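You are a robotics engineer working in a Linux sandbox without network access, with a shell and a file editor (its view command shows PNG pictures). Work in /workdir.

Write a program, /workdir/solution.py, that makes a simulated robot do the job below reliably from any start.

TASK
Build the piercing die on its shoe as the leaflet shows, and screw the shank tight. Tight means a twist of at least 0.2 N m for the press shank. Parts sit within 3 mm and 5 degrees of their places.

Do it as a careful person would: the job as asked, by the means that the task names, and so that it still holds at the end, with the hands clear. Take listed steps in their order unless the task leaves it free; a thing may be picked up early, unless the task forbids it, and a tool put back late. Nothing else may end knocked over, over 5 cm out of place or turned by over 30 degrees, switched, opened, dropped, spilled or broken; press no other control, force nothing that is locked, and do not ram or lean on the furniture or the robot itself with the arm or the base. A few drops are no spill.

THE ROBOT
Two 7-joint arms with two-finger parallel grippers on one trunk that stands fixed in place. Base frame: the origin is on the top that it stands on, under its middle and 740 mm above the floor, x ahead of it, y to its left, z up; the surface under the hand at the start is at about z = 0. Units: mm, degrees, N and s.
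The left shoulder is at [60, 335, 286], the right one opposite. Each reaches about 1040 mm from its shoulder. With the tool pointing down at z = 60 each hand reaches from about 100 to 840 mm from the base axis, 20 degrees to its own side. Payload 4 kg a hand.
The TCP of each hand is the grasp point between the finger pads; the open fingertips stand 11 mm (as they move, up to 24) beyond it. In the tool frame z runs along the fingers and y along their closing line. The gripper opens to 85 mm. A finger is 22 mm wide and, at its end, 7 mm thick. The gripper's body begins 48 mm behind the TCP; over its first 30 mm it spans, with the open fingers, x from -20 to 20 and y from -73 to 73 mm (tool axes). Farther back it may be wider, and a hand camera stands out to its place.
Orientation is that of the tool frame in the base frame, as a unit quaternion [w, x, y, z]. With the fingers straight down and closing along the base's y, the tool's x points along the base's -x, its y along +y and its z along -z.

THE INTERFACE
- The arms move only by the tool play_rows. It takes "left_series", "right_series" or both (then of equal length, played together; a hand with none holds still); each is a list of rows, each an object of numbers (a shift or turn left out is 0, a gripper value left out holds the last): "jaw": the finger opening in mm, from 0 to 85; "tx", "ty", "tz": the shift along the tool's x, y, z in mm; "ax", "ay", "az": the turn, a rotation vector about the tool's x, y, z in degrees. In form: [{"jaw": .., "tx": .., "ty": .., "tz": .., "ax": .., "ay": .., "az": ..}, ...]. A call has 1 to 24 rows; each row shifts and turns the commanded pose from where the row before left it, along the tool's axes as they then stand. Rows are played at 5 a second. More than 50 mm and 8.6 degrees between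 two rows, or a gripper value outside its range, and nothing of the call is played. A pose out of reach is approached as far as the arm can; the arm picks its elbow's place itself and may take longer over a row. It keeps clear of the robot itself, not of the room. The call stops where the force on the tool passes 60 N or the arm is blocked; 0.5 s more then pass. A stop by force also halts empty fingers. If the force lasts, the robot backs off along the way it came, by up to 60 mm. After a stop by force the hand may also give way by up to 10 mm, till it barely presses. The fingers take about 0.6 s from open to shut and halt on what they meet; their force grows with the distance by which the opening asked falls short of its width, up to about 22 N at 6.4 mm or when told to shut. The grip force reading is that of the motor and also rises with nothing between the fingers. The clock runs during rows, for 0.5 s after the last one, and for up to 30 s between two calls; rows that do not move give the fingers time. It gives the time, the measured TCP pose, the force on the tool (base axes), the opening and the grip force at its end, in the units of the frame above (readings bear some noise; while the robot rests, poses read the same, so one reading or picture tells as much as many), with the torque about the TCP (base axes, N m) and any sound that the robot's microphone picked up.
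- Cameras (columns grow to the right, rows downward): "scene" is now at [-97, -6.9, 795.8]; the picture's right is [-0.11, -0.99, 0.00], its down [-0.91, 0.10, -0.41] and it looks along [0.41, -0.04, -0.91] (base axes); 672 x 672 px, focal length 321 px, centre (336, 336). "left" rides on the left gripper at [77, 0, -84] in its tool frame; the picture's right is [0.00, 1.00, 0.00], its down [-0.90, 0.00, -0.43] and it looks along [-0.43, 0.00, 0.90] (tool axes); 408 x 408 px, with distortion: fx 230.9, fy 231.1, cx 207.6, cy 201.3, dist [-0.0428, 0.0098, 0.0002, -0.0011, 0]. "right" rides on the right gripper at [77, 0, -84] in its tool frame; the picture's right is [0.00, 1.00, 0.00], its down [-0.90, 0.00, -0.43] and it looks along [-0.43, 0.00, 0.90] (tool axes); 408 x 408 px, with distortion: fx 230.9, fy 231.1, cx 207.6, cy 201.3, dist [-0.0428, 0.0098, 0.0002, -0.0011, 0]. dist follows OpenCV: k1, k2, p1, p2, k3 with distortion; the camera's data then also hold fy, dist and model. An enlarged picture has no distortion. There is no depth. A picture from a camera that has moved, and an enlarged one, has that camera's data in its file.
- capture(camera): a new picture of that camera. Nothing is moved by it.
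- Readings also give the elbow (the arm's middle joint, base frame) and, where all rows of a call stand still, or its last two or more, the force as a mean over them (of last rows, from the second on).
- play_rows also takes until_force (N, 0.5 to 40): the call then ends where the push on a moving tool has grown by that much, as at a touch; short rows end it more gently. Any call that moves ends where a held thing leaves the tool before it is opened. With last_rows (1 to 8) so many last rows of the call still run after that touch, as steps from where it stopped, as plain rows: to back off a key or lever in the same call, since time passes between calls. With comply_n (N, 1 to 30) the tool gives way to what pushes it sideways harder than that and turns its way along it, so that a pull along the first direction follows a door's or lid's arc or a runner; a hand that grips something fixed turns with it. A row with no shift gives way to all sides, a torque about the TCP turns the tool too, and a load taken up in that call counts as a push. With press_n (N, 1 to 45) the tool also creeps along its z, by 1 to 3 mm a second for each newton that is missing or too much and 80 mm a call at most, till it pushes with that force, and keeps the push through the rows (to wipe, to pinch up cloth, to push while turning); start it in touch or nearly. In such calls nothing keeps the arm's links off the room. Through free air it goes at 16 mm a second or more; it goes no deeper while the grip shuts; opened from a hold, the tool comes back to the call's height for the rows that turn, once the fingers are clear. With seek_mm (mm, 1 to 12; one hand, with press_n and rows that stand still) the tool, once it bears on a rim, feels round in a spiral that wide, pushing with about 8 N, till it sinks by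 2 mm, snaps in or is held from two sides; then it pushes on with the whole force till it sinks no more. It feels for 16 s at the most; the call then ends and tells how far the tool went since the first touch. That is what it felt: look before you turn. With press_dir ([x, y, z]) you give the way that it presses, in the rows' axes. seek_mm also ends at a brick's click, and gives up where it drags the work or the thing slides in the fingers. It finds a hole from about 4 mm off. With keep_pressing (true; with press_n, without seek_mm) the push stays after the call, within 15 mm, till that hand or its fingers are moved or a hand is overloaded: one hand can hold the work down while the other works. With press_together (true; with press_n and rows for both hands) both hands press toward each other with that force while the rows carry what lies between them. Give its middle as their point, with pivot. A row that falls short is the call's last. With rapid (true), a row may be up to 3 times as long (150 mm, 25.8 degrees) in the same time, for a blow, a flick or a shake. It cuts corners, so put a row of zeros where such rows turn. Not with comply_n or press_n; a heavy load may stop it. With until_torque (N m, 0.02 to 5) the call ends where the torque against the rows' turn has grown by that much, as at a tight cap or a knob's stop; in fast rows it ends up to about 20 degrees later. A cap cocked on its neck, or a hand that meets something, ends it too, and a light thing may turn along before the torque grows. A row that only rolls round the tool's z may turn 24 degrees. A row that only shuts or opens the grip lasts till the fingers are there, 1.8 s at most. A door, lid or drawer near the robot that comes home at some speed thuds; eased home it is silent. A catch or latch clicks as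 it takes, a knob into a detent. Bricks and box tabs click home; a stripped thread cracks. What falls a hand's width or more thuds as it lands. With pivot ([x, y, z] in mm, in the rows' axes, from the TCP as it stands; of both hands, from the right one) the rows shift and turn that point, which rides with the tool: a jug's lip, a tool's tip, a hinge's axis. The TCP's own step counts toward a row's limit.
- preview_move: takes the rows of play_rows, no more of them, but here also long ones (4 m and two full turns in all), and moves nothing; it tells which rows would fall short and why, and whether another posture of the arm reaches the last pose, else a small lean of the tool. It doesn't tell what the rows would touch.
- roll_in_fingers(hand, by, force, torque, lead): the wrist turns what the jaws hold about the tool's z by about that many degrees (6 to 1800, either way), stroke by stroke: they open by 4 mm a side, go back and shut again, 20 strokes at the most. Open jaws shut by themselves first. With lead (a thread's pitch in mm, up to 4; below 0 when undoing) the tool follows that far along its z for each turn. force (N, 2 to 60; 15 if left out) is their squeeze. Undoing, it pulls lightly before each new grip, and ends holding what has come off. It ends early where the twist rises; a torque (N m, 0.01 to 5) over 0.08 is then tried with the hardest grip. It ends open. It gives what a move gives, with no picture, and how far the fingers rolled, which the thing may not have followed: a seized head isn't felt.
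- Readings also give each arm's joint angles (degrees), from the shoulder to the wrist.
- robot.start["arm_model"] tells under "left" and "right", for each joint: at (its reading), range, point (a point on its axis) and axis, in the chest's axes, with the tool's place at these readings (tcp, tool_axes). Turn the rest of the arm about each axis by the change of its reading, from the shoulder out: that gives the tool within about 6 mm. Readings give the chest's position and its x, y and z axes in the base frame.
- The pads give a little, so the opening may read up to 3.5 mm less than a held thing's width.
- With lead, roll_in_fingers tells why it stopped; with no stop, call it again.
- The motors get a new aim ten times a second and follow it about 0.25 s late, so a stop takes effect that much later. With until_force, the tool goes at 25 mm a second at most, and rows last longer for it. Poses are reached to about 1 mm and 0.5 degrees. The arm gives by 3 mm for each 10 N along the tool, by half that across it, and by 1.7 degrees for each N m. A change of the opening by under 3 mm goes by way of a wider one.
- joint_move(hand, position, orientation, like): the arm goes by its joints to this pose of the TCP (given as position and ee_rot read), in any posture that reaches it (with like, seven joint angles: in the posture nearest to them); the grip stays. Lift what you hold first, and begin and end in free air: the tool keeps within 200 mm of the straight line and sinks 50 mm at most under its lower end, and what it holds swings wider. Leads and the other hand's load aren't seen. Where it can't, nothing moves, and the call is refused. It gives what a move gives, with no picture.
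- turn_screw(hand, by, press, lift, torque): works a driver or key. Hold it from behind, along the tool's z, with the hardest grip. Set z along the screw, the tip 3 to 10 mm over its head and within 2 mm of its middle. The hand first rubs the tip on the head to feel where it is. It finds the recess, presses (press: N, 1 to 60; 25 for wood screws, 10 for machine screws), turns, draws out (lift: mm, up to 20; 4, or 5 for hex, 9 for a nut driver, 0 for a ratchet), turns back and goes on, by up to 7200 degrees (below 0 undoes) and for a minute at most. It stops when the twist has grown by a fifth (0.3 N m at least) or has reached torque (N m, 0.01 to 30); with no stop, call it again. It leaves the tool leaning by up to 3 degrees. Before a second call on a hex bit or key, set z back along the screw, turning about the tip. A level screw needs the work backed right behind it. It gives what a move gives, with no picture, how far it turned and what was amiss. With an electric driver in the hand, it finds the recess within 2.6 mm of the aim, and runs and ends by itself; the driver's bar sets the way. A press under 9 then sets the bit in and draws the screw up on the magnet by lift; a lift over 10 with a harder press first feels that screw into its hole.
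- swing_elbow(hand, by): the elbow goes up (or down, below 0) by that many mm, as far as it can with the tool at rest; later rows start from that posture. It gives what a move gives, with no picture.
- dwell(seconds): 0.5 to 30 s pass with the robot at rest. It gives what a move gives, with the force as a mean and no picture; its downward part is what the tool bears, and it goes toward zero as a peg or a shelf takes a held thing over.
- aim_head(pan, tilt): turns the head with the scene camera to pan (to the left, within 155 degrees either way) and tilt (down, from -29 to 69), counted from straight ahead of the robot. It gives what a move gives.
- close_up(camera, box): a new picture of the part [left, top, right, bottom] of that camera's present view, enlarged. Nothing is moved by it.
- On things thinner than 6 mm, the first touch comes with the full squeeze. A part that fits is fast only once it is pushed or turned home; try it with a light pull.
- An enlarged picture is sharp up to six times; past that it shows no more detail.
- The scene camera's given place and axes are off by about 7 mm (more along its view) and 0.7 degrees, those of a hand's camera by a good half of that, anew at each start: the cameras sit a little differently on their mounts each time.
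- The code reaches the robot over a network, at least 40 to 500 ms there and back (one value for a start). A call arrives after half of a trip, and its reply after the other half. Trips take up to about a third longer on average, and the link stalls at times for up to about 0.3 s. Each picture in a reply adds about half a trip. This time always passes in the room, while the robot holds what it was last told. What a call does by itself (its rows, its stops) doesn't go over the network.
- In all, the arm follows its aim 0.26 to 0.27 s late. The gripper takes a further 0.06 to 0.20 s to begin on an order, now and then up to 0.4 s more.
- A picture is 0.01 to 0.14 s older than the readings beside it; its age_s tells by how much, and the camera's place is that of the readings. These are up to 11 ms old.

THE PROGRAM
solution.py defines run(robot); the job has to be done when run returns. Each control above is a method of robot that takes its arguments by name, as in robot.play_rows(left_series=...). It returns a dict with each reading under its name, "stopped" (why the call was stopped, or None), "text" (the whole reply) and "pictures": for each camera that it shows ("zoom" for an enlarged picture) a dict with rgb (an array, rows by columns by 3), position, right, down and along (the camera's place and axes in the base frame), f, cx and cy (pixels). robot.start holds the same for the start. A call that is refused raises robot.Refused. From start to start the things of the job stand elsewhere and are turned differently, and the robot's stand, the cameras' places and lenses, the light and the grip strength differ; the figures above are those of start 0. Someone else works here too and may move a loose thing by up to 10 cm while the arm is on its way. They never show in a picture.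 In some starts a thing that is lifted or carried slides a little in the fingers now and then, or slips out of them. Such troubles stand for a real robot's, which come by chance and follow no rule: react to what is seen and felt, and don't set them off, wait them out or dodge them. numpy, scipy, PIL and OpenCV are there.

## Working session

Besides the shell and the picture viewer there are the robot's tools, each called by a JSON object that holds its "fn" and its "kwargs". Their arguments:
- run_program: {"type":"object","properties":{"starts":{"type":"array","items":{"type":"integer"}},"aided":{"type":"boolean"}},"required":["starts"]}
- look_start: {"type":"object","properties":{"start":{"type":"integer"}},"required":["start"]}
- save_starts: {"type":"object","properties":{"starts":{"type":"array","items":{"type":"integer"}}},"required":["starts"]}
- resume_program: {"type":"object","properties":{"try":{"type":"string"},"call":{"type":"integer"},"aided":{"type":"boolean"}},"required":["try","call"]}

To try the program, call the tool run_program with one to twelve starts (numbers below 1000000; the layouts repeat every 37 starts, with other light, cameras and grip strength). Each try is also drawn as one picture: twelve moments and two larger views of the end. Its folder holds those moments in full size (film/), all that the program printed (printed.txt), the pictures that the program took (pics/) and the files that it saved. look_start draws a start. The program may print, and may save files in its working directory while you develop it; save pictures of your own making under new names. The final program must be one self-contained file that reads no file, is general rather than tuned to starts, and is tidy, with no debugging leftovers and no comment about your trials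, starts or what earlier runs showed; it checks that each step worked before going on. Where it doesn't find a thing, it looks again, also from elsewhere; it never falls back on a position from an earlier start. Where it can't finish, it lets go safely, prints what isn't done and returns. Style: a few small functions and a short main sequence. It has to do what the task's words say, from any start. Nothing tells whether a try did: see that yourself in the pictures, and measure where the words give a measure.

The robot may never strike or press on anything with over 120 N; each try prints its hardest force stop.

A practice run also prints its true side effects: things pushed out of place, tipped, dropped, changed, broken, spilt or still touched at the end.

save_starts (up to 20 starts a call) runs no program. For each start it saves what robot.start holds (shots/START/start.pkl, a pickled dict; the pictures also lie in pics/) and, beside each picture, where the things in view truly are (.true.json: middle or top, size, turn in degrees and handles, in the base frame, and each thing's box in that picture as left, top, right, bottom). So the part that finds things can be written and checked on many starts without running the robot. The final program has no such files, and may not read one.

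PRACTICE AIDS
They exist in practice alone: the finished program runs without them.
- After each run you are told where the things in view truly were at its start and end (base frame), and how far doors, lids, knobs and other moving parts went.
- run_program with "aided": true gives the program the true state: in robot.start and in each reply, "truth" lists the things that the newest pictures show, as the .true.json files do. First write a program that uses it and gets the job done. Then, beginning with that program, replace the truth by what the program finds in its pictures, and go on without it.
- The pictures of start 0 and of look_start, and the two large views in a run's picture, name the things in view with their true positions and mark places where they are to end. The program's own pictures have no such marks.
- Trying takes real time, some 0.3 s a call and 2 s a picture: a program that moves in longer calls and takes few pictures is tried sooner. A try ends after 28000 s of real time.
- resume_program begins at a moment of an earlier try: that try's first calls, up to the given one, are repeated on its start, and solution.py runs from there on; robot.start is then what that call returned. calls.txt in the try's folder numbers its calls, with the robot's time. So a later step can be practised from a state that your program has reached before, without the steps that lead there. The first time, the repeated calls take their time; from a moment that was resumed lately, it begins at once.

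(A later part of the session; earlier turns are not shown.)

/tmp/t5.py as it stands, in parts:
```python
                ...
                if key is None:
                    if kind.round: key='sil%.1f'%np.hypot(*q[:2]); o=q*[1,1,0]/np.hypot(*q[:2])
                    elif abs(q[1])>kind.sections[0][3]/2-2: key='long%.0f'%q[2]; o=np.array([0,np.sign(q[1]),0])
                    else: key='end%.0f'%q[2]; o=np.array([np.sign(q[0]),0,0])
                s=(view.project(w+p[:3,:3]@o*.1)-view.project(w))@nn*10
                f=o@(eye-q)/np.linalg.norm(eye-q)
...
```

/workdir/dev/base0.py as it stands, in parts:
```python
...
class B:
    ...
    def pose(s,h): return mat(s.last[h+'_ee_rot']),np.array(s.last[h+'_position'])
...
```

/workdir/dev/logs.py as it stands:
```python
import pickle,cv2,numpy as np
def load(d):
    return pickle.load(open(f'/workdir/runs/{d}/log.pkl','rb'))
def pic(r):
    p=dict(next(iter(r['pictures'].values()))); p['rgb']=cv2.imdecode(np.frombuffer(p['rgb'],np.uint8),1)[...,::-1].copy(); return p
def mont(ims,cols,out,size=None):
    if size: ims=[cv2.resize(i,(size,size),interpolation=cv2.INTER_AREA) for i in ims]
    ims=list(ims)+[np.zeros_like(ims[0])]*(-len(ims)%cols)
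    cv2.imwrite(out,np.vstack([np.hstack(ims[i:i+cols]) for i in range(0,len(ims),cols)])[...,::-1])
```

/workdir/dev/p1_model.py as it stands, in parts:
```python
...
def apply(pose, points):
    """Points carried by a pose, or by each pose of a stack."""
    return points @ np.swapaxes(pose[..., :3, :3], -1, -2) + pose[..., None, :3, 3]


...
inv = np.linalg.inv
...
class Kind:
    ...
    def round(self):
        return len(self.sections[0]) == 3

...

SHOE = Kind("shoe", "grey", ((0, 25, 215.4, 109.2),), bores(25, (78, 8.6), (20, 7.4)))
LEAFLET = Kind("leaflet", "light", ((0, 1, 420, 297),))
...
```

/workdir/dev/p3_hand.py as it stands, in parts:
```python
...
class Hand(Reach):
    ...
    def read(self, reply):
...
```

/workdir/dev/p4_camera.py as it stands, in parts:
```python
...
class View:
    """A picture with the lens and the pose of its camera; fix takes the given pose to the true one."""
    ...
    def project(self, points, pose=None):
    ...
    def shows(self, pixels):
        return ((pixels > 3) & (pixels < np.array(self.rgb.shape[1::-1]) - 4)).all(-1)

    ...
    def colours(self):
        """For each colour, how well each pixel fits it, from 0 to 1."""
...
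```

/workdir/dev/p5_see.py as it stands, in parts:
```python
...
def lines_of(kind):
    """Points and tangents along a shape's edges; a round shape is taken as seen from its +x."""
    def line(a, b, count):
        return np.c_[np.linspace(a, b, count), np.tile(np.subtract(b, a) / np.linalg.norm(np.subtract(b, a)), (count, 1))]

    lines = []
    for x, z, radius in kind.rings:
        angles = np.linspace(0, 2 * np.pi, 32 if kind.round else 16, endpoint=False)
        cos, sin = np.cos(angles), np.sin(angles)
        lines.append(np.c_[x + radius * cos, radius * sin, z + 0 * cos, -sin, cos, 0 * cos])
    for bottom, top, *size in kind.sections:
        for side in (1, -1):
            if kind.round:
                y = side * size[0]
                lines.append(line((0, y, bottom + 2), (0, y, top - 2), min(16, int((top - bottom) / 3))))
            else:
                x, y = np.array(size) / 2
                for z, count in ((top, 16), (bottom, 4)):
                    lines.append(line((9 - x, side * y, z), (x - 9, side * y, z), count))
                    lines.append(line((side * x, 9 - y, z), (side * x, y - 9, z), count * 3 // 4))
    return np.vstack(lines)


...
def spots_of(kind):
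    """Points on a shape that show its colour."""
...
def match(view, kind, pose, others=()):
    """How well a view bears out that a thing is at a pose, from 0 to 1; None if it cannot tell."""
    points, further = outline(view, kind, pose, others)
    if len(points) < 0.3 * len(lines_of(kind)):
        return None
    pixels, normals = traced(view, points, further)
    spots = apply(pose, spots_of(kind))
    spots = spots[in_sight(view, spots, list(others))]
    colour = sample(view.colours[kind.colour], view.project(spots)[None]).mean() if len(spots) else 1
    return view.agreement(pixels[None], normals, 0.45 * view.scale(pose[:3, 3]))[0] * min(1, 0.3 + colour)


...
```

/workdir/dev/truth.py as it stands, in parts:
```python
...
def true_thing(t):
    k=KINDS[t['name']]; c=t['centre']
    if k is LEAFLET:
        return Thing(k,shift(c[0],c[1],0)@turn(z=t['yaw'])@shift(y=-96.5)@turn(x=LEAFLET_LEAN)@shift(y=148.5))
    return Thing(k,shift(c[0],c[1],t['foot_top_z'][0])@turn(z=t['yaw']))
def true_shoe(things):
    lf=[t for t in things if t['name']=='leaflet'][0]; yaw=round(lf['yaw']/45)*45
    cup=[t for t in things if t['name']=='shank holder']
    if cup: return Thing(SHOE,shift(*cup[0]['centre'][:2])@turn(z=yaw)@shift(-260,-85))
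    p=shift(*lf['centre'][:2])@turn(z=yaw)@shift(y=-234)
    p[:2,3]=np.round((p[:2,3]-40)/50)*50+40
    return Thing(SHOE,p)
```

View /workdir/start0/pics/000_scene.png

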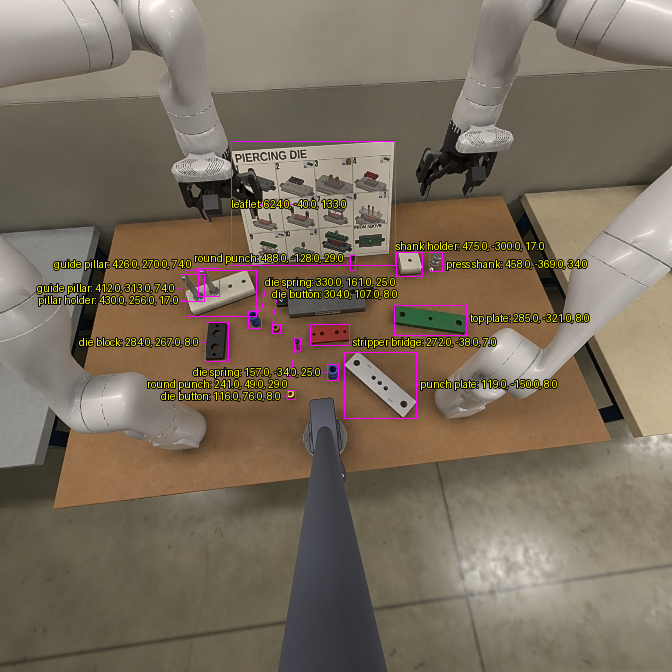

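```bash
cd /workdir; python3 - <<'E'
import re
p='dev/p5_see.py'; s=open(p).read()
s=s.replace("""            if kind.round:
                y = side * size[0]
                lines.append(line((0, y, bottom + 2), (0, y, top - 2), min(16, int((top - bottom) / 3))))
""","""            if kind.round:
                y = side * size[0]
                lines.append(line((0, y, bottom + 1.5), (0, y, top - 1.5), min(16, int((top - bottom - 2) / 2.5))))
""")
s=s.replace("if len(points) < 0.3 * len(lines_of(kind)):","if len(points) < 0.15 * len(lines_of(kind)):")
open(p,'w').write(s)
E
time python3 /tmp/t5.py 012_start0 012_start2 012_start6 012_start12
```

```text
die block end0 n-0.02 s-0.16 | end16 f-0.44 n-0.54 s-0.64 | long16 f-0.16 s-0.06 | ring20,16,10.65 f-0.00 n-0.01 s+0.06 | ring42,16,4.85 f+0.01 n-0.15 s+0.03
die button ring0,1,10 n-0.24 s-0.22 | ring0,16,5.33 f+0.02 n+0.03 s+0.02 | ring0,16,9 f+0.01 n+0.03 s+0.01 | sil10.0 s-0.89
stripper bridge end0 n-0.78 s-0.56 | end14 f-0.57 n-0.36 s-0.53 | long14 f-0.59 s-0.61 | ring20,14,6.25 f-0.03 n-0.06 s-0.00 | ring42,14,4.85 f-0.08 n-0.07 s-0.00
guide pillar ring0,118,8 f+0.09 n-0.18 s+0.01 | ring0,122,5.35 f+0.05 n+0.15 s+0.10 | ring0,25,13.3 f-0.40 n+0.52 s-0.25 | ring0,25,8 n+0.29 s+0.15 | sil13.5 s-0.23 | sil8.0 s+0.02
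die spring ring0,0,13 n+0.14 s+0.07 | ring0,50,13 f+0.09 n+0.03 s+0.10 | ring0,50,8.75 f-0.05 n-0.12 s-0.06 | sil13.0 s+0.14
punch plate end16 f-0.37 s-0.02 | long16 f-0.45 s-0.46 | ring0,16,5.78 f-0.21 n-0.17 s-0.20 | ring20,16,5.78 f-0.16 n-0.09 s-0.17 | ring78,16,8.85 f+0.04 n-0.18 s-0.14
round punch ring0,0.5,4.8 n-0.11 s+0.11 | ring0,47,7.4 n-0.35 s-0.10 | ring0,56.2,7.4 f-0.06 n+0.13 s+0.03 | sil4.9 s+0.03 | sil7.4 s+0.04
top plate end0  | end16 f-0.50 s-0.29 | long16 f-0.46 s-0.54 | ring0,16,6.15 f-0.14 n-0.01 s-0.09 | ring78,16,8.85 f-0.00 n-0.08 s+0.07
press shank ring0,1,4.4 n+0.56 | ring0,51.5,12.4 n-0.27 s+0.21 | ring0,68,11.4 f+0.19 n+0.09 s+0.14 | sil12.4 s+0.13 | sil14.5 s-0.59
real	1m5.175s
user	1m8.642s
sys	0m2.509s
```

```bash
cd /workdir; python3 - <<'E'
p='dev/p5_see.py'; s=open(p).read()
s=s.replace("x, y = np.array(size) / 2\n","x, y = np.array(size) / 2 - 0.5\n")
open(p,'w').write(s)
p='dev/p1_model.py'; s=open(p).read()
s=s.replace("215.4, 109.2","216.4, 110.2")
open(p,'w').write(s)
E
grep -h -n -E "SLID|LOST|left the tool|LYING|MOVED|SOUND" runs/012_start*/out.txt | cut -c1-220
python3 - <<'E'
exec(open('/workdir/dev/vt.py').read())
for d in ('012_start0','012_start2','012_start6','012_start12'):
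    L=load(d)
    for i,(n,k,r,t) in enumerate(L):
        if r and r.get('stopped') and 'left the tool' in r['stopped']:
            for j in range(i-5,i+3):
                n,k,r,t=L[j]
                if r and 'left_position' in r:
                    h=k.get('hand') or ('left' if 'left_series' in k else 'right'); print(d,j,n,r['clock'],r[h+'_position'],r[h+'_opening'],r['stopped'])
E
```

```text
8:   SLID die button world [-0.4  0.2 -1.9] tool [-0.5  0.4  1.8] tilt 1 call 108
21:   SLID punch plate world [-0.2  0.1 -5.2] tool [-0.8  0.2  5.1] tilt 0 call 262
28:   stop 345 joint_move stopped (right hand): the held thing left the tool; the commanded pose is now the measured one
29:   SOUND 345 joint_move heard: thud
30:TROUBLE the right arm was stopped: stopped (right hand): the held thing left the tool; the commanded pose is now the measured one
31:   LOST [([341, -258, 8], -93, 0)] hand [233.8 136.7  47.8] call 351
32:   MOVED top plate [ 285. -321.    0.] -> [ 341. -258.    0.] yaw -106 -93.0 tilt 0
35:   SLID top plate world [ 0.1  0.7 -3.5] tool [0.7 0.1 3.5] tilt 0 call 370
6:   SLID die block world [-0.4  0.1  0.6] tool [-0.5 -0.4 -0.3] tilt 3 call 57
24:   SLID punch plate world [-0.1 -0.8 -6.9] tool [-0.1  0.8  6.9] tilt 0 call 305
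12:   SLID guide pillar world [-0.   0.2 -3.6] tool [0.5 0.2 3.6] tilt 0 call 168
25:   stop 321 play_rows stopped in row 3 (right hand): the held thing left the tool; the commanded pose is now the measured one
27:   LOST [([610, 90, 78], 2, 0), ([266, 258, 7], -107, 87)] hand [365.4  44.9  93.3] call 326
28:   LYING {'name': 'round punch', 'centre': [266.0, 258.0, 7.0], 'size': [15.0, 15.0, 57.0], 'yaw': -107.0, 'tilt': 87, 'foot_top_z': [-5.0, 19.0]}
29:   MOVED round punch [298. 250.   0.] -> [274.3 285.3   7. ] yaw -155 -107.0 tilt 87
012_start0 339 play_rows 414.2 [285.5, -318.5, 25.5] 71.9 None
012_start0 340 play_rows 416.0 [285.6, -318.1, 25.5] 54.0 None
012_start0 341 play_rows 417.4 [286.3, -318.2, 55.3] 54.0 None
012_start0 342 play_rows 419.1 [285.5, -318.3, 186.4] 54.0 None
012_start0 344 joint_move 421.8 [390.0, -88.2, 191.0] 0.0 stopped (right hand): the held thing left the tool; the commanded pose is now the measured one
012_start0 345 joint_move 427.6 [386.4, -30.9, 193.6] 0.0 None
012_start0 346 joint_move 430.3 [347.5, 49.6, 192.7] 0.0 None
012_start6 315 play_rows 398.0 [297.8, 245.8, 70.1] 33.2 None
012_start6 316 play_rows 398.8 [296.6, 245.6, 71.1] 33.2 None
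012_start6 317 play_rows 399.6 [297.8, 244.7, 71.1] 33.2 None
012_start6 318 play_rows 400.7 [297.8, 244.7, 71.2] 14.9 None
012_start6 319 play_rows 402.1 [298.0, 245.1, 101.4] 1.7 None
012_start6 320 play_rows 403.2 [299.9, 247.6, 129.0] 0.0 stopped in row 3 (right hand): the held thing left the tool; the commanded pose is now the measured one
012_start6 321 play_rows 404.4 [299.0, 245.8, 218.5] 0.0 None
012_start6 322 joint_move 406.4 [365.9, 43.5, 231.4] 0.0 None
```

```bash
cd /workdir; python3 - <<'E'
import cv2,numpy as np
ims=[cv2.imread(f'shots/{i}/pics/000_scene.png')[60:560,40:640] for i in range(20)]
ims=[cv2.resize(i,(384,320),interpolation=cv2.INTER_AREA) for i in ims]
cv2.imwrite('/tmp/m.png',np.vstack([np.hstack(ims[i:i+5]) for i in range(0,20,5)]))
E
```

```text
(no output)
```

View /tmp/m.png

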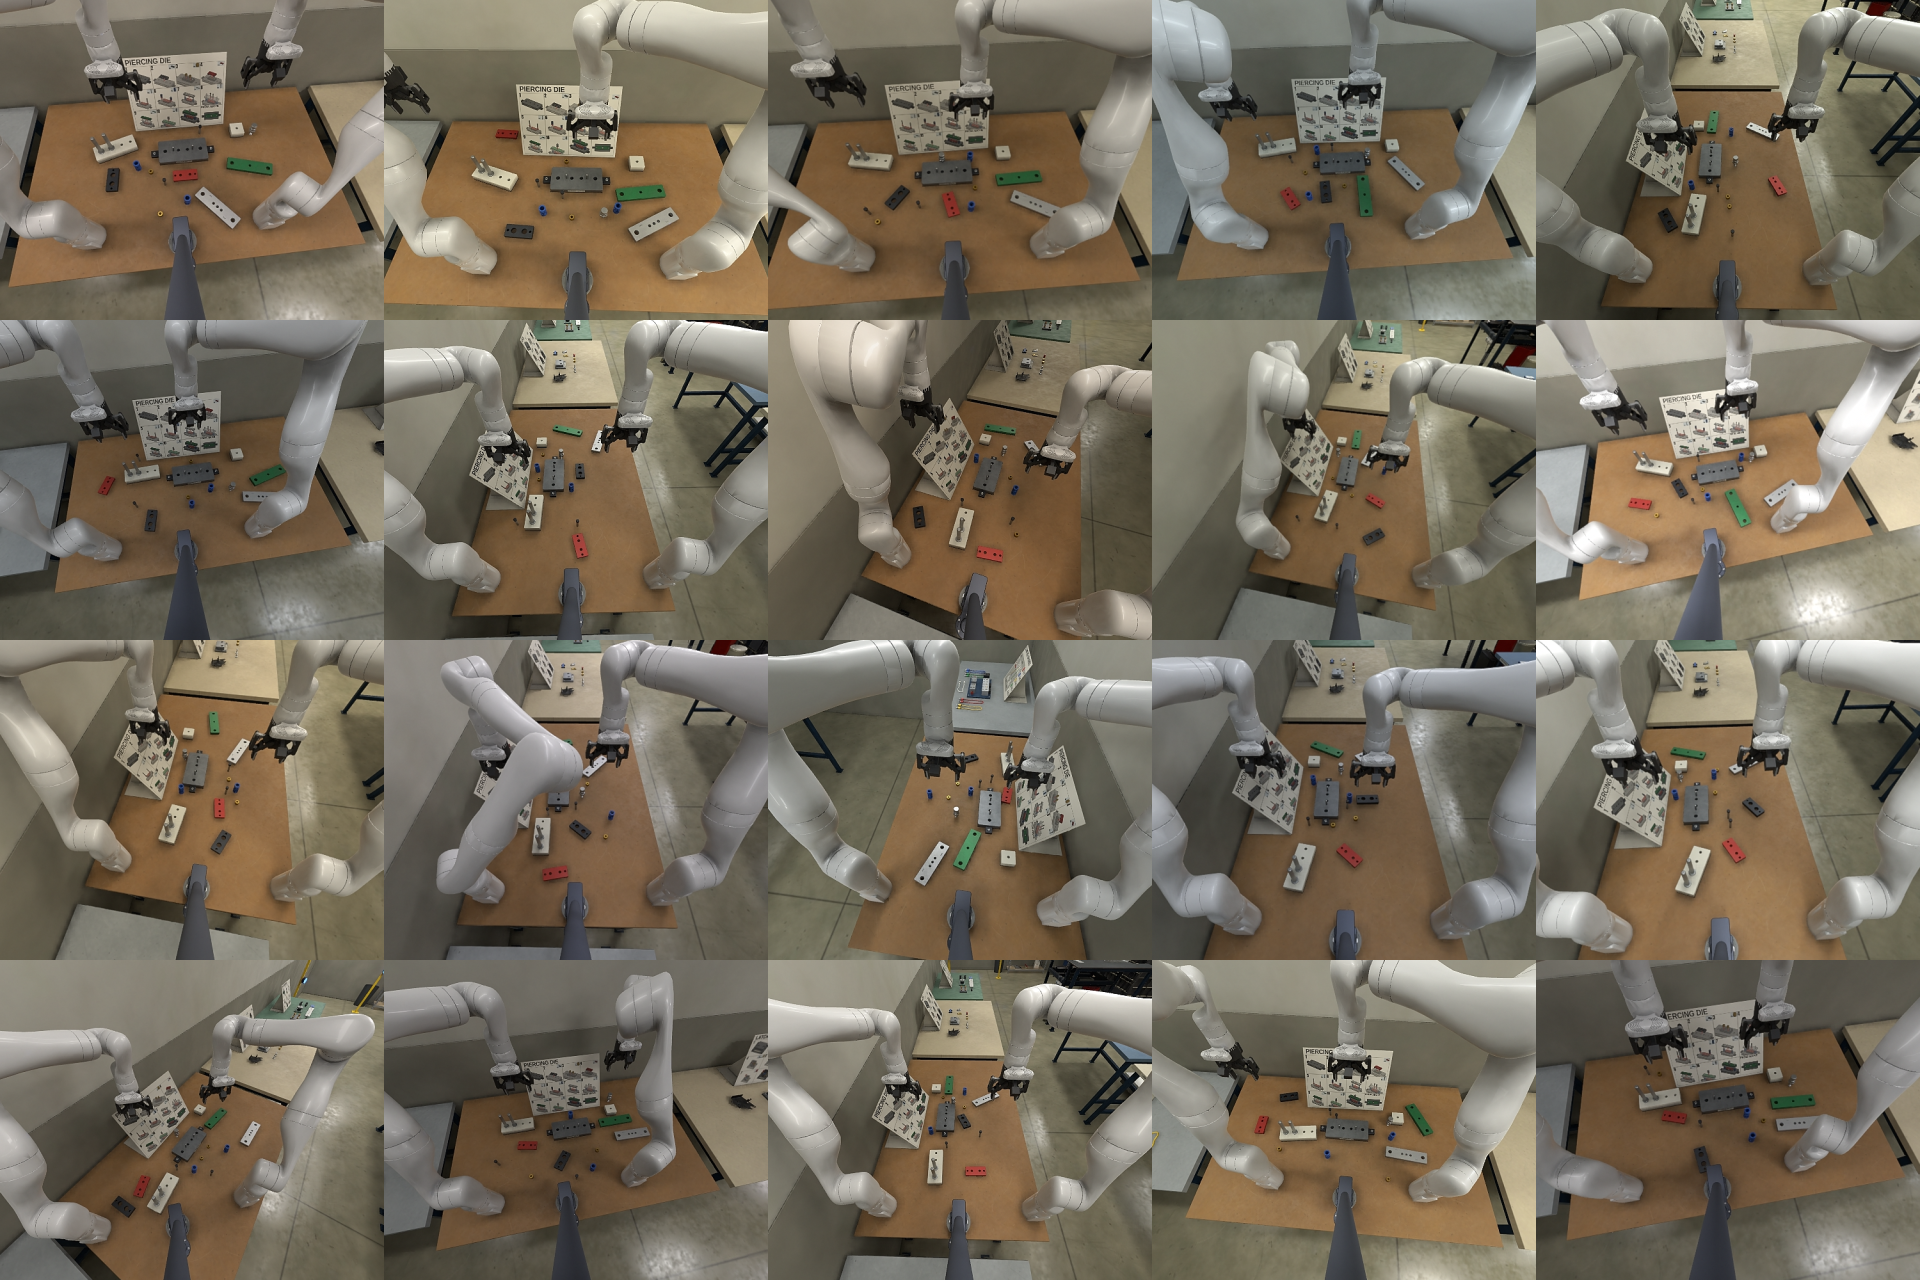

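```bash
cd /workdir; grep -h -A1 -E "^roll" runs/012_start{0,2,12}/out.txt | cut -c1-520; ls runs/012_start0; tail -5 runs/012_start0/calls.txt | cut -c1-300; python3 - <<'E'
exec(open('/workdir/dev/logs.py').read())
L=load('012_start0')
for n,k,r,t in L:
    if n=='roll_in_fingers': last=r
print({k:v for k,v in last.items() if k not in('truth','text')})
E
```

```text
roll [389.4 -40.3 162.9] {'stopped': None, 'clock': 565.6, 'fingers rolled': 1010.0, 'strokes': 6, 'pictures': {}} ['clock: 565.6', 'fingers rolled: 1010.0', 'strokes: 6']
    [([390, -40, 125], 56, 0)]
roll [389.6 -40.3 160.1] {'stopped': None, 'clock': 625.2, 'fingers rolled': 720.0, 'strokes': 5, 'pictures': {}} ['clock: 625.2', 'fingers rolled: 720.0', 'strokes: 5']
    [([390, -40, 122], 58, 0)]
--
roll [390.2 -40.1 158.8] {'stopped': 'it turns too hard, or the strokes slip, at about 0.32 N m', 'clock': 679.1, 'fingers rolled': 444.0, 'strokes': 5, 'pictures': {}} ['clock: 679.1', 'fingers rolled: 444.0', 'strokes: 5', 'stopped: it turns too hard, or the strokes slip, at about 0.32 N m']
    [([390, -40, 120], -25, 0)]
--
roll [390.    9.5 165.2] {'stopped': None, 'clock': 675.6, 'fingers rolled': 880.0, 'strokes': 6, 'pictures': {}} ['clock: 675.6', 'fingers rolled: 880.0', 'strokes: 6']
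    [([390, 10, 125], 96, 0)]
roll [390.   10.  162.7] {'stopped': None, 'clock': 735.5, 'fingers rolled': 720.0, 'strokes': 5, 'pictures': {}} ['clock: 735.5', 'fingers rolled: 720.0', 'strokes: 5']
    [([390, 10, 122], 97, 0)]
--
roll [389.5  10.1 160. ] {'stopped': 'the twist at the wrist rose to the torque asked for', 'clock': 798.7, 'fingers rolled': 553.0, 'strokes': 6, 'pictures': {}} ['clock: 798.7', 'fingers rolled: 553.0', 'strokes: 6', 'stopped: the twist at the wrist rose to the torque asked for']
    [([390, 10, 120], -116, 0)]
--
roll [510.7 -90.3 164.8] {'stopped': None, 'clock': 690.6, 'stops so far': 1, 'fingers rolled': 890.0, 'strokes': 6, 'pictures': {}} ['clock: 690.6', 'stops so far: 1', 'fingers rolled: 890.0', 'strokes: 6']
    [([510, -90, 125], 54, 0)]
roll [510.3 -90.3 162.1] {'stopped': None, 'clock': 763.6, 'stops so far': 1, 'fingers rolled': 900.0, 'strokes': 6, 'pictures': {}} ['clock: 763.6', 'stops so far: 1', 'fingers rolled: 900.0', 'strokes: 6']
    [([510, -90, 122], -125, 0)]
--
roll [510.1 -90.8 160.4] {'stopped': 'the twist at the wrist rose to the torque asked for', 'clock': 813.2, 'stops so far': 1, 'fingers rolled': 379.0, 'strokes': 5, 'pictures': {}} ['clock: 813.2', 'stops so far: 1', 'fingers rolled: 379.0', 'strokes: 5', 'stopped: the twist at the wrist rose to the torque asked for']
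    [([510, -90, 120], -145, 0)]
calls.txt
film
film.png
log.pkl
out.txt
pics
printed.txt
solution.py
413 679.2 s close_up
414 680.3 s play_rows
415 681.4 s play_rows
416 681.5 s capture
417 681.7 s close_up
{'stopped': 'it turns too hard, or the strokes slip, at about 0.32 N m', 'clock': 679.1, 'left_position': [238.3, 331.8, 550.5], 'left_ee_rot': [-0.002, 0.976, 0.001, 0.216], 'left_contact_force': [0.2, -0.1, 0.3], 'left_mean force': [0.0, 0.1, -0.07], 'left_ft_torque': [0.02, 0.0, 0.0], 'left_opening': 24.9, 'left_grasp_force': 0.0, 'left_joint angles': [0.3, -29.9, 0.5, 84.9, 0.3, 100.1, 0.3], 'left_elbow': [-148.8, 338.7, 648.3], 'right_position': [390.2, -40.1, 158.8], 'right_ee_rot': [0.001, -0.692, 0.722, 0.004], 'right_contact_force': [0.4, 0.8, -0.1], 'right_mean force': [-0.13, -0.32, 0.0], 'right_ft_torque': [-0.03, -0.01, -0.02], 'right_opening': 38.4, 'right_grasp_force': 0.1, 'right_joint angles': [64.6, 29.4, 34.8, 101.8, -20.6, 55.1, -113.7], 'right_elbow': [157.4, -144.3, 653.7], 'chest position': [0.0, 0.1, 285.6], 'chest axes': [[1.0, 0.0, 0.0], [0.0, 1.0, 0.0], [0.0, 0.0, 1.0]], 'head pan, tilt': [-0.1, 56.0], 'fingers rolled': 444.0, 'strokes': 5, 'pictures': {}}
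```

{"fn": "save_starts", "kwargs": {"starts": [37,38,39,40,41,42,43,44,45,46,47,48,49,50,51,52,53,54,55,56]}}

```text
shots/37: start.pkl, pics/000_scene.true.json, pics/000_right.true.json, pics/000_left.true.json
shots/38: start.pkl, pics/000_scene.true.json, pics/000_right.true.json, pics/000_left.true.json
shots/39: start.pkl, pics/000_scene.true.json, pics/000_right.true.json, pics/000_left.true.json
shots/40: start.pkl, pics/000_scene.true.json, pics/000_right.true.json, pics/000_left.true.json
shots/41: start.pkl, pics/000_scene.true.json, pics/000_right.true.json, pics/000_left.true.json
shots/42: start.pkl, pics/000_scene.true.json, pics/000_right.true.json, pics/000_left.true.json
shots/43: start.pkl, pics/000_scene.true.json, pics/000_right.true.json, pics/000_left.true.json
shots/44: start.pkl, pics/000_scene.true.json, pics/000_right.true.json, pics/000_left.true.json
shots/45: start.pkl, pics/000_scene.true.json, pics/000_right.true.json, pics/000_left.true.json
shots/46: start.pkl, pics/000_scene.true.json, pics/000_right.true.json, pics/000_left.true.json
shots/47: start.pkl, pics/000_scene.true.json, pics/000_right.true.json, pics/000_left.true.json
shots/48: start.pkl, pics/000_scene.true.json, pics/000_right.true.json, pics/000_left.true.json
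shots/49: start.pkl, pics/000_scene.true.json, pics/000_right.true.json, pics/000_left.true.json
shots/50: start.pkl, pics/000_scene.true.json, pics/000_right.true.json, pics/000_left.true.json
shots/51: start.pkl, pics/000_scene.true.json, pics/000_right.true.json, pics/000_left.true.json
shots/52: start.pkl, pics/000_scene.true.json, pics/000_right.true.json, pics/000_left.true.json
shots/53: start.pkl, pics/000_scene.true.json, pics/000_right.true.json, pics/000_left.true.json
shots/54: start.pkl, pics/000_scene.true.json, pics/000_right.true.json, pics/000_left.true.json
shots/55: start.pkl, pics/000_scene.true.json, pics/000_right.true.json, pics/000_left.true.json
shots/56: start.pkl, pics/000_scene.true.json, pics/000_right.true.json, pics/000_left.true.json
```

```bash
cd /workdir; cat > /tmp/t6.py <<'E'
exec(open('/workdir/dev/vt.py').read())
import json
def bench_in(view):
    count, labels, stats, _ = cv2.connectedComponentsWithStats(cv2.erode((view.colours["wood"] > 0.5).astype(np.uint8), np.ones((5,5))))
    grid = np.mgrid[-300:1300:10, -900:900:10, 0:1].reshape(3, -1).T.astype(float)
    pixels = view.project(grid).round().astype(int); ok=view.shows(pixels); grid,pixels=grid[ok],pixels[ok]
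    lab=labels[pixels[:,1],pixels[:,0]]
    best=1+np.argmax(stats[1:,4])
    return grid[lab==best]
ims=[]
for s in list(range(20))+list(range(37,57)):
    S=pickle.load(open(f'/workdir/shots/{s}/start.pkl','rb')); T=json.load(open(f'/workdir/shots/{s}/pics/000_scene.true.json'))['things']
    v=View(S['pictures']['scene'],np.eye(4)); shoe=true_shoe(T); lf=[true_thing(t) for t in T if t['name']=='leaflet'][0]
    g=bench_in(v); l=apply(inv(shoe.pose),g)
    rel=inv(shoe.pose)@lf.pose
    allp=np.array([apply(inv(shoe.pose),true_thing(t).pose[None,:3,3])[0] for t in T if t['name']!='leaflet'])
    print(s,'bench',l.min(0)[:2],l.max(0)[:2],'leaflet',rel[:2,3],'%.0f'%np.degrees(np.arctan2(rel[1,0],rel[0,0])),'parts',allp.min(0)[:2],allp.max(0)[:2], len(T))
    ims.append((v.colours['wood'][...,None]*[255,128,0]+v.colours['light'][...,None]*[0,100,255]).clip(0,255).astype(np.uint8))
mont(ims,8,'/tmp/m.png',224)
E
python3 /tmp/t6.py
```

```text
0 bench [-650. -470.] [620. 330.] leaflet [  0.  204.5] 0 parts [-353. -274.] [329.  98.] 16
1 bench [-620. -460.] [650. 340.] leaflet [-37.5 196.5] -1 parts [-404. -227.] [294. 256.] 16
2 bench [-640. -450.] [640. 350.] leaflet [-11.  190.5] 2 parts [-396. -203.] [350.  90.] 16
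3 bench [-640. -450.] [620. 340.] leaflet [ -1.  200.5] -2 parts [-382. -173.] [300. 106.] 16
4 bench [-650. -460.] [620. 330.] leaflet [ -3.  201.5] 2 parts [-397. -329.] [311. 169.] 15
5 bench [-620. -470.] [660. 330.] leaflet [-32.5 198.5] -1 parts [-458. -223.] [394. 141.] 16
6 bench [-650. -460.] [640. 340.] leaflet [  0.  204.5] 0 parts [-400. -275.] [385. 160.] 15
7 bench [-650. -480.] [680. 340.] leaflet [  0.  203.5] 0 parts [-404. -218.] [396. 241.] 15
8 bench [-650. -450.] [570. 340.] leaflet [  0.  203.5] 0 parts [-390. -280.] [317. 199.] 16
9 bench [-670. -460.] [610. 330.] leaflet [  0.  204.5] 0 parts [-407. -213.] [297. 118.] 16
10 bench [-640. -460.] [670. 340.] leaflet [  0.  204.5] 0 parts [-394. -225.] [395.  73.] 15
11 bench [-580. -460.] [430. 330.] leaflet [ 21.  205.5] 0 parts [-406. -265.] [441.  65.] 15
12 bench [-620. -460.] [650. 330.] leaflet [ -0.  204.5] 0 parts [-398. -318.] [316.  95.] 15
13 bench [-630. -460.] [660. 340.] leaflet [ 19.  207.5] 0 parts [-402. -212.] [380.  93.] 15
14 bench [-660. -460.] [610. 350.] leaflet [  0.  203.5] 0 parts [-383. -262.] [382.  99.] 15
15 bench [-651.5 -444.6] [635.5 361.5] leaflet [ -0.2 203.9] 0 parts [-459.1 -275.6] [269.9  94.9] 16
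16 bench [-650. -470.] [630. 320.] leaflet [  0.  204.5] 0 parts [-404. -287.] [335. 169.] 16
17 bench [-650. -460.] [610. 340.] leaflet [-15.5 202.5] -1 parts [-397. -263.] [317.  81.] 15
18 bench [-640. -450.] [640. 350.] leaflet [-23.  202.5] 2 parts [-454. -241.] [380. 190.] 16
19 bench [-650. -470.] [640. 320.] leaflet [  1.  177.5] 2 parts [-342. -262.] [321. 209.] 16
37 bench [-620. -470.] [650. 330.] leaflet [  0.  204.5] 0 parts [-353. -274.] [329.  98.] 16
38 bench [-650. -470.] [650. 350.] leaflet [-37.5 196.5] -1 parts [-404. -227.] [294. 256.] 16
39 bench [-650. -460.] [640. 350.] leaflet [-11.  190.5] 2 parts [-396. -203.] [350.  91.] 16
40 bench [-650. -460.] [620. 330.] leaflet [ -1.  200.5] -2 parts [-382. -173.] [300. 106.] 16
41 bench [-660. -460.] [630. 340.] leaflet [ -3.  201.5] 2 parts [-397. -329.] [311. 169.] 15
42 bench [-630. -480.] [680. 330.] leaflet [-32.5 198.5] -1 parts [-458. -223.] [394. 141.] 16
43 bench [-650. -450.] [620. 340.] leaflet [  0.  203.5] 0 parts [-400. -275.] [385. 160.] 15
44 bench [-660. -460.] [610. 340.] leaflet [  0.  203.5] 0 parts [-404. -218.] [396. 241.] 15
45 bench [-660. -450.] [310. 350.] leaflet [  0.  204.5] 0 parts [-390. -279.] [317. 199.] 15
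46 bench [-640. -470.] [690. 360.] leaflet [  0.  204.5] 0 parts [-407. -213.] [297. 118.] 16
47 bench [-640. -450.] [670. 350.] leaflet [  0.  204.5] 0 parts [-394. -225.] [395.  73.] 15
48 bench [-600. -450.] [680. 340.] leaflet [ 21.  205.5] 0 parts [-406. -265.] [441.  65.] 15
49 bench [-640. -460.] [660. 340.] leaflet [ -0.  204.5] 0 parts [-398. -318.] [316.  95.] 15
50 bench [-650. -460.] [660. 330.] leaflet [ 19.  207.5] 0 parts [-402. -212.] [380.  93.] 15
51 bench [-640. -450.] [670. 350.] leaflet [  0.  204.5] 0 parts [-383. -262.] [382.  99.] 15
52 bench [-651.5 -465.8] [635.5 340.3] leaflet [ -0.2 203.9] 0 parts [-459.1 -275.6] [269.9  94.9] 16
53 bench [-630. -470.] [640. 320.] leaflet [  0.  204.5] 0 parts [-404. -287.] [335. 169.] 16
54 bench [-630. -460.] [690. 340.] leaflet [-15.5 202.5] -1 parts [-397. -263.] [317.  81.] 15
55 bench [-640. -460.] [620. 320.] leaflet [-23.  202.5] 2 parts [-454. -241.] [380. 190.] 16
56 bench [-640. -470.] [660. 340.] leaflet [  1.  177.5] 2 parts [-342. -262.] [321. 209.] 16
```

View /tmp/m.png

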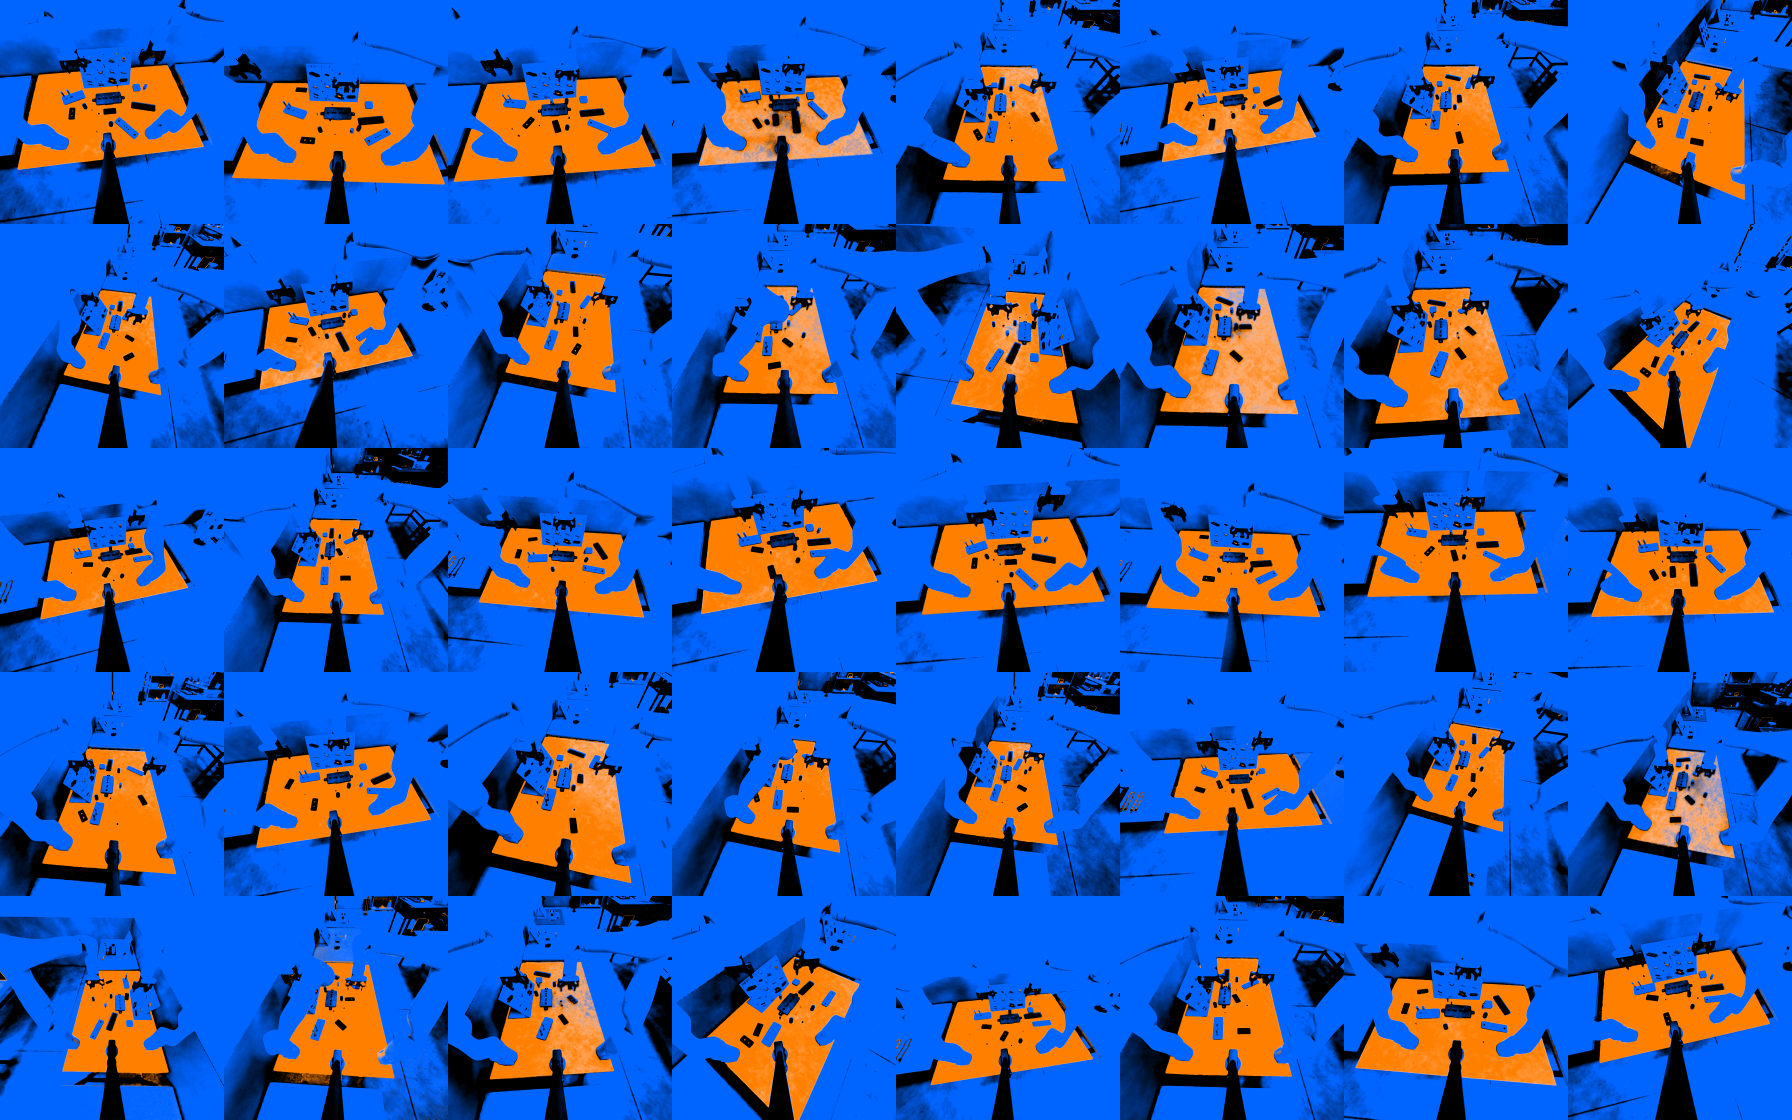

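```bash
cd /workdir; cat > /tmp/t7.py <<'E'
exec(open('/workdir/dev/vt.py').read())
import json
np.set_printoptions(precision=2)
rows=[]
for s in list(range(20))+list(range(37,57)):
    S=pickle.load(open(f'/workdir/shots/{s}/start.pkl','rb')); T=json.load(open(f'/workdir/shots/{s}/pics/000_scene.true.json'))['things']
    out=[]
    for cam in('scene','left','right'):
        v=View(S['pictures'][cam],np.eye(4)); r,g,b=np.log(cv2.GaussianBlur(v.rgb,(0,0),1)+6).transpose(2,0,1); warm,yel=r-g,g-b
        loose=(warm>0.16)&(warm<0.6)&(yel>0.1)&(yel<0.8)
        out+=[loose.mean(),np.median(warm[loose]),np.median(yel[loose])]
        if cam=='scene':
            th={t['name']:true_thing(t) for t in T}; th['shoe']=true_shoe(T); ex=[]
            for nm in('shoe','pillar holder','die block'):
                if nm in th:
                    p=v.project(apply(th[nm].pose,spots_of(th[nm].kind)*[.8,.5,1])).round().astype(int); ex+=[np.median(warm[p[:,1],p[:,0]]),np.median(yel[p[:,1],p[:,0]]),np.median(g[p[:,1],p[:,0]])-np.median(g[loose])]
                else: ex+=[np.nan]*3
    rows.append(out+ex)
a=np.array(rows); print(np.nanpercentile(a,[0,5,50,95,100],axis=0)); 
print(np.corrcoef(a[:,[1,2,9,10,4,5]].T)); i=np.argsort(a[:,2]); print(a[i[[0,1,2,-2,-1]]])
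E
python3 /tmp/t7.py
```

```text
[[ 0.1   0.19  0.29  0.18  0.17  0.3   0.21  0.17  0.29 -0.07 -0.05 -0.25 -0.04  0.04  0.17 -0.06 -0.07 -1.08]
 [ 0.11  0.21  0.3   0.23  0.2   0.31  0.32  0.18  0.31 -0.06 -0.03 -0.23 -0.02  0.05  0.34 -0.04 -0.06 -1.02]
 [ 0.16  0.26  0.37  0.41  0.25  0.36  0.46  0.25  0.35 -0.01  0.02 -0.11  0.03  0.11  0.48  0.02  0.03 -0.6 ]
 [ 0.22  0.3   0.44  0.53  0.28  0.41  0.62  0.29  0.42  0.03  0.09  0.12  0.07  0.17  0.58  0.13  0.13 -0.27]
 [ 0.24  0.31  0.45  0.57  0.29  0.43  0.66  0.3   0.45  0.04  0.09  0.37  0.08  0.19  0.61  0.2   0.3  -0.22]]
[[1.   0.63 0.96 0.62 0.4  0.4 ]
 [0.63 1.   0.54 0.95 0.39 0.81]
 [0.96 0.54 1.   0.6  0.35 0.29]
 [0.62 0.95 0.6  1.   0.41 0.74]
 [0.4  0.39 0.35 0.41 1.   0.59]
 [0.4  0.81 0.29 0.74 0.59 1.  ]]
[[ 0.12  0.25  0.29  0.39  0.25  0.3   0.55  0.25  0.33  0.02  0.01 -0.05  0.03  0.05  0.35 -0.   -0.07 -0.54]
 [ 0.19  0.22  0.29  0.32  0.21  0.34  0.21  0.17  0.33 -0.04 -0.05  0.05 -0.01  0.04  0.52  0.01 -0.03 -0.9 ]
 [ 0.11  0.19  0.3   0.23  0.17  0.31  0.62  0.23  0.32 -0.07 -0.05 -0.12 -0.03  0.05  0.48 -0.06 -0.07 -0.6 ]
 [ 0.19  0.26  0.44  0.48  0.23  0.4   0.42  0.29  0.45 -0.01  0.09 -0.25  0.07  0.19  0.17  0.2   0.3  -0.27]
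 [ 0.18  0.3   0.45  0.5   0.25  0.41  0.41  0.28  0.41  0.03  0.09 -0.22  0.06  0.17  0.52  0.04  0.07 -0.76]]
```

```bash
cd /workdir; head -12 runs/012_start12/out.txt | cut -c1-200; python3 - <<'E'
exec(open('/workdir/dev/vt.py').read())
import json
L=load('012_start12')
for i,(n,k,r,t) in enumerate(L):
    if r and r.get('stopped') and 'block' in r['stopped']:
        for j in range(i-6,i+6):
            n,k,r,t=L[j]
            if r and 'left_position' in r:
                h=k.get('hand') or ('left' if 'left_series' in k else 'right'); print(j,n,len(k.get(h+'_series',[])),r['clock'],r[h+'_position'],r[h+'_opening'],r[h+'_contact_force'],np.round(r[h+'_joint angles']),(r['stopped'] or '')[:150])
z={}
for s in range(20):
    for t in json.load(open(f'/workdir/shots/{s}/pics/000_scene.true.json'))['things']: z.setdefault(t['name'],set()).add((t['foot_top_z'][0],t['tilt']))
print(z)
E
```

```text
survey 15 shoe [510. -90.] clock 17.3
views [9, 9] clock 67.9
plan l cost 11 at [876.  56.  24.] lean 50 
TROUBLE the left hand was held up on its way
   stop 54 play_rows stopped in row 4 (left hand): the arm was blocked; the commanded pose is now the measured one
   SLID die block world [-0.4  0.1  0.6] tool [-0.5 -0.4 -0.3] tilt 3 call 57
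plan l cost 2 at [388. 159.  24.] lean 0 
 seated die block [0. 0. 0.] 0 clock 151.2
plan l cost 2 at [556. 129.  31.] lean 0 
 seated die button [0. 0. 0.] 0 clock 185.8
plan l cost 2 at [661.  93.  31.] lean 0 
 seated die button [0. 0. 0.] 0 clock 218.6
47 play_rows 3 90.9 [874.3, 55.2, 22.1] 66.6 [-0.1, 0.5, -0.4] [  4.  80.  -6.  38. -53.  43. -92.] 
48 play_rows 1 91.9 [875.1, 55.5, 24.8] 66.6 [0.8, 0.2, -1.1] [  4.  79.  -6.  38. -53.  42. -92.] 
49 play_rows 1 92.9 [875.8, 56.7, 24.1] 66.6 [-0.5, -0.2, 0.3] [  4.  79.  -5.  38. -53.  43. -92.] 
50 play_rows 1 93.8 [876.0, 54.4, 24.1] 66.6 [0.2, 0.4, -0.4] [  4.  80.  -6.  37. -53.  44. -92.] 
51 play_rows 1 95.8 [876.5, 54.2, 24.2] 48.0 [0.3, 1.5, -0.2] [  4.  80.  -6.  37. -53.  44. -92.] 
52 play_rows 3 97.2 [870.5, 54.8, 33.1] 48.0 [-0.8, 0.9, -4.1] [  5.  78.  -5.  38. -52.  45. -94.] 
53 play_rows 4 99.1 [847.7, 57.6, 66.9] 48.0 [0.2, -1.2, -6.7] [   6.   75.   -1.   36.  -48.   54. -106.] stopped in row 4 (left hand): the arm was blocked; the commanded pose is now the measured one
54 joint_move 0 104.0 [393.2, 168.1, 184.0] 48.0 [-0.9, -0.2, -4.9] [ -6.  37.  -1. 103. -39.  78. -32.] 
55 play_rows 5 105.8 [392.4, 169.4, 45.6] 48.0 [-0.1, 0.9, -5.2] [ -7.  54.  -2. 105. -42.  64. -20.] 
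57 play_rows 2 107.5 [394.6, 166.9, 28.9] 48.0 [-0.5, 0.9, -5.8] [ -6.  56.  -1. 104. -43.  63. -19.] 
58 play_rows 1 108.5 [394.3, 168.0, 28.5] 48.0 [-0.1, -0.8, -5.2] [ -6.  56.  -1. 104. -43.  63. -19.] 
{'guide pillar': {(13.0, 0)}, 'die button': {(0.0, 0)}, 'die spring': {(0.0, 0)}, 'round punch': {(0.0, 0)}, 'die block': {(0.0, 0)}, 'stripper bridge': {(0.0, 0)}, 'punch plate': {(0.0, 0)}, 'top plate': {(0.0, 0)}, 'press shank': {(0.0, 0)}, 'shank holder': {(0.0, 0)}, 'pillar holder': {(0.0, 0)}, 'leaflet': {(0.0, 0)}}
```

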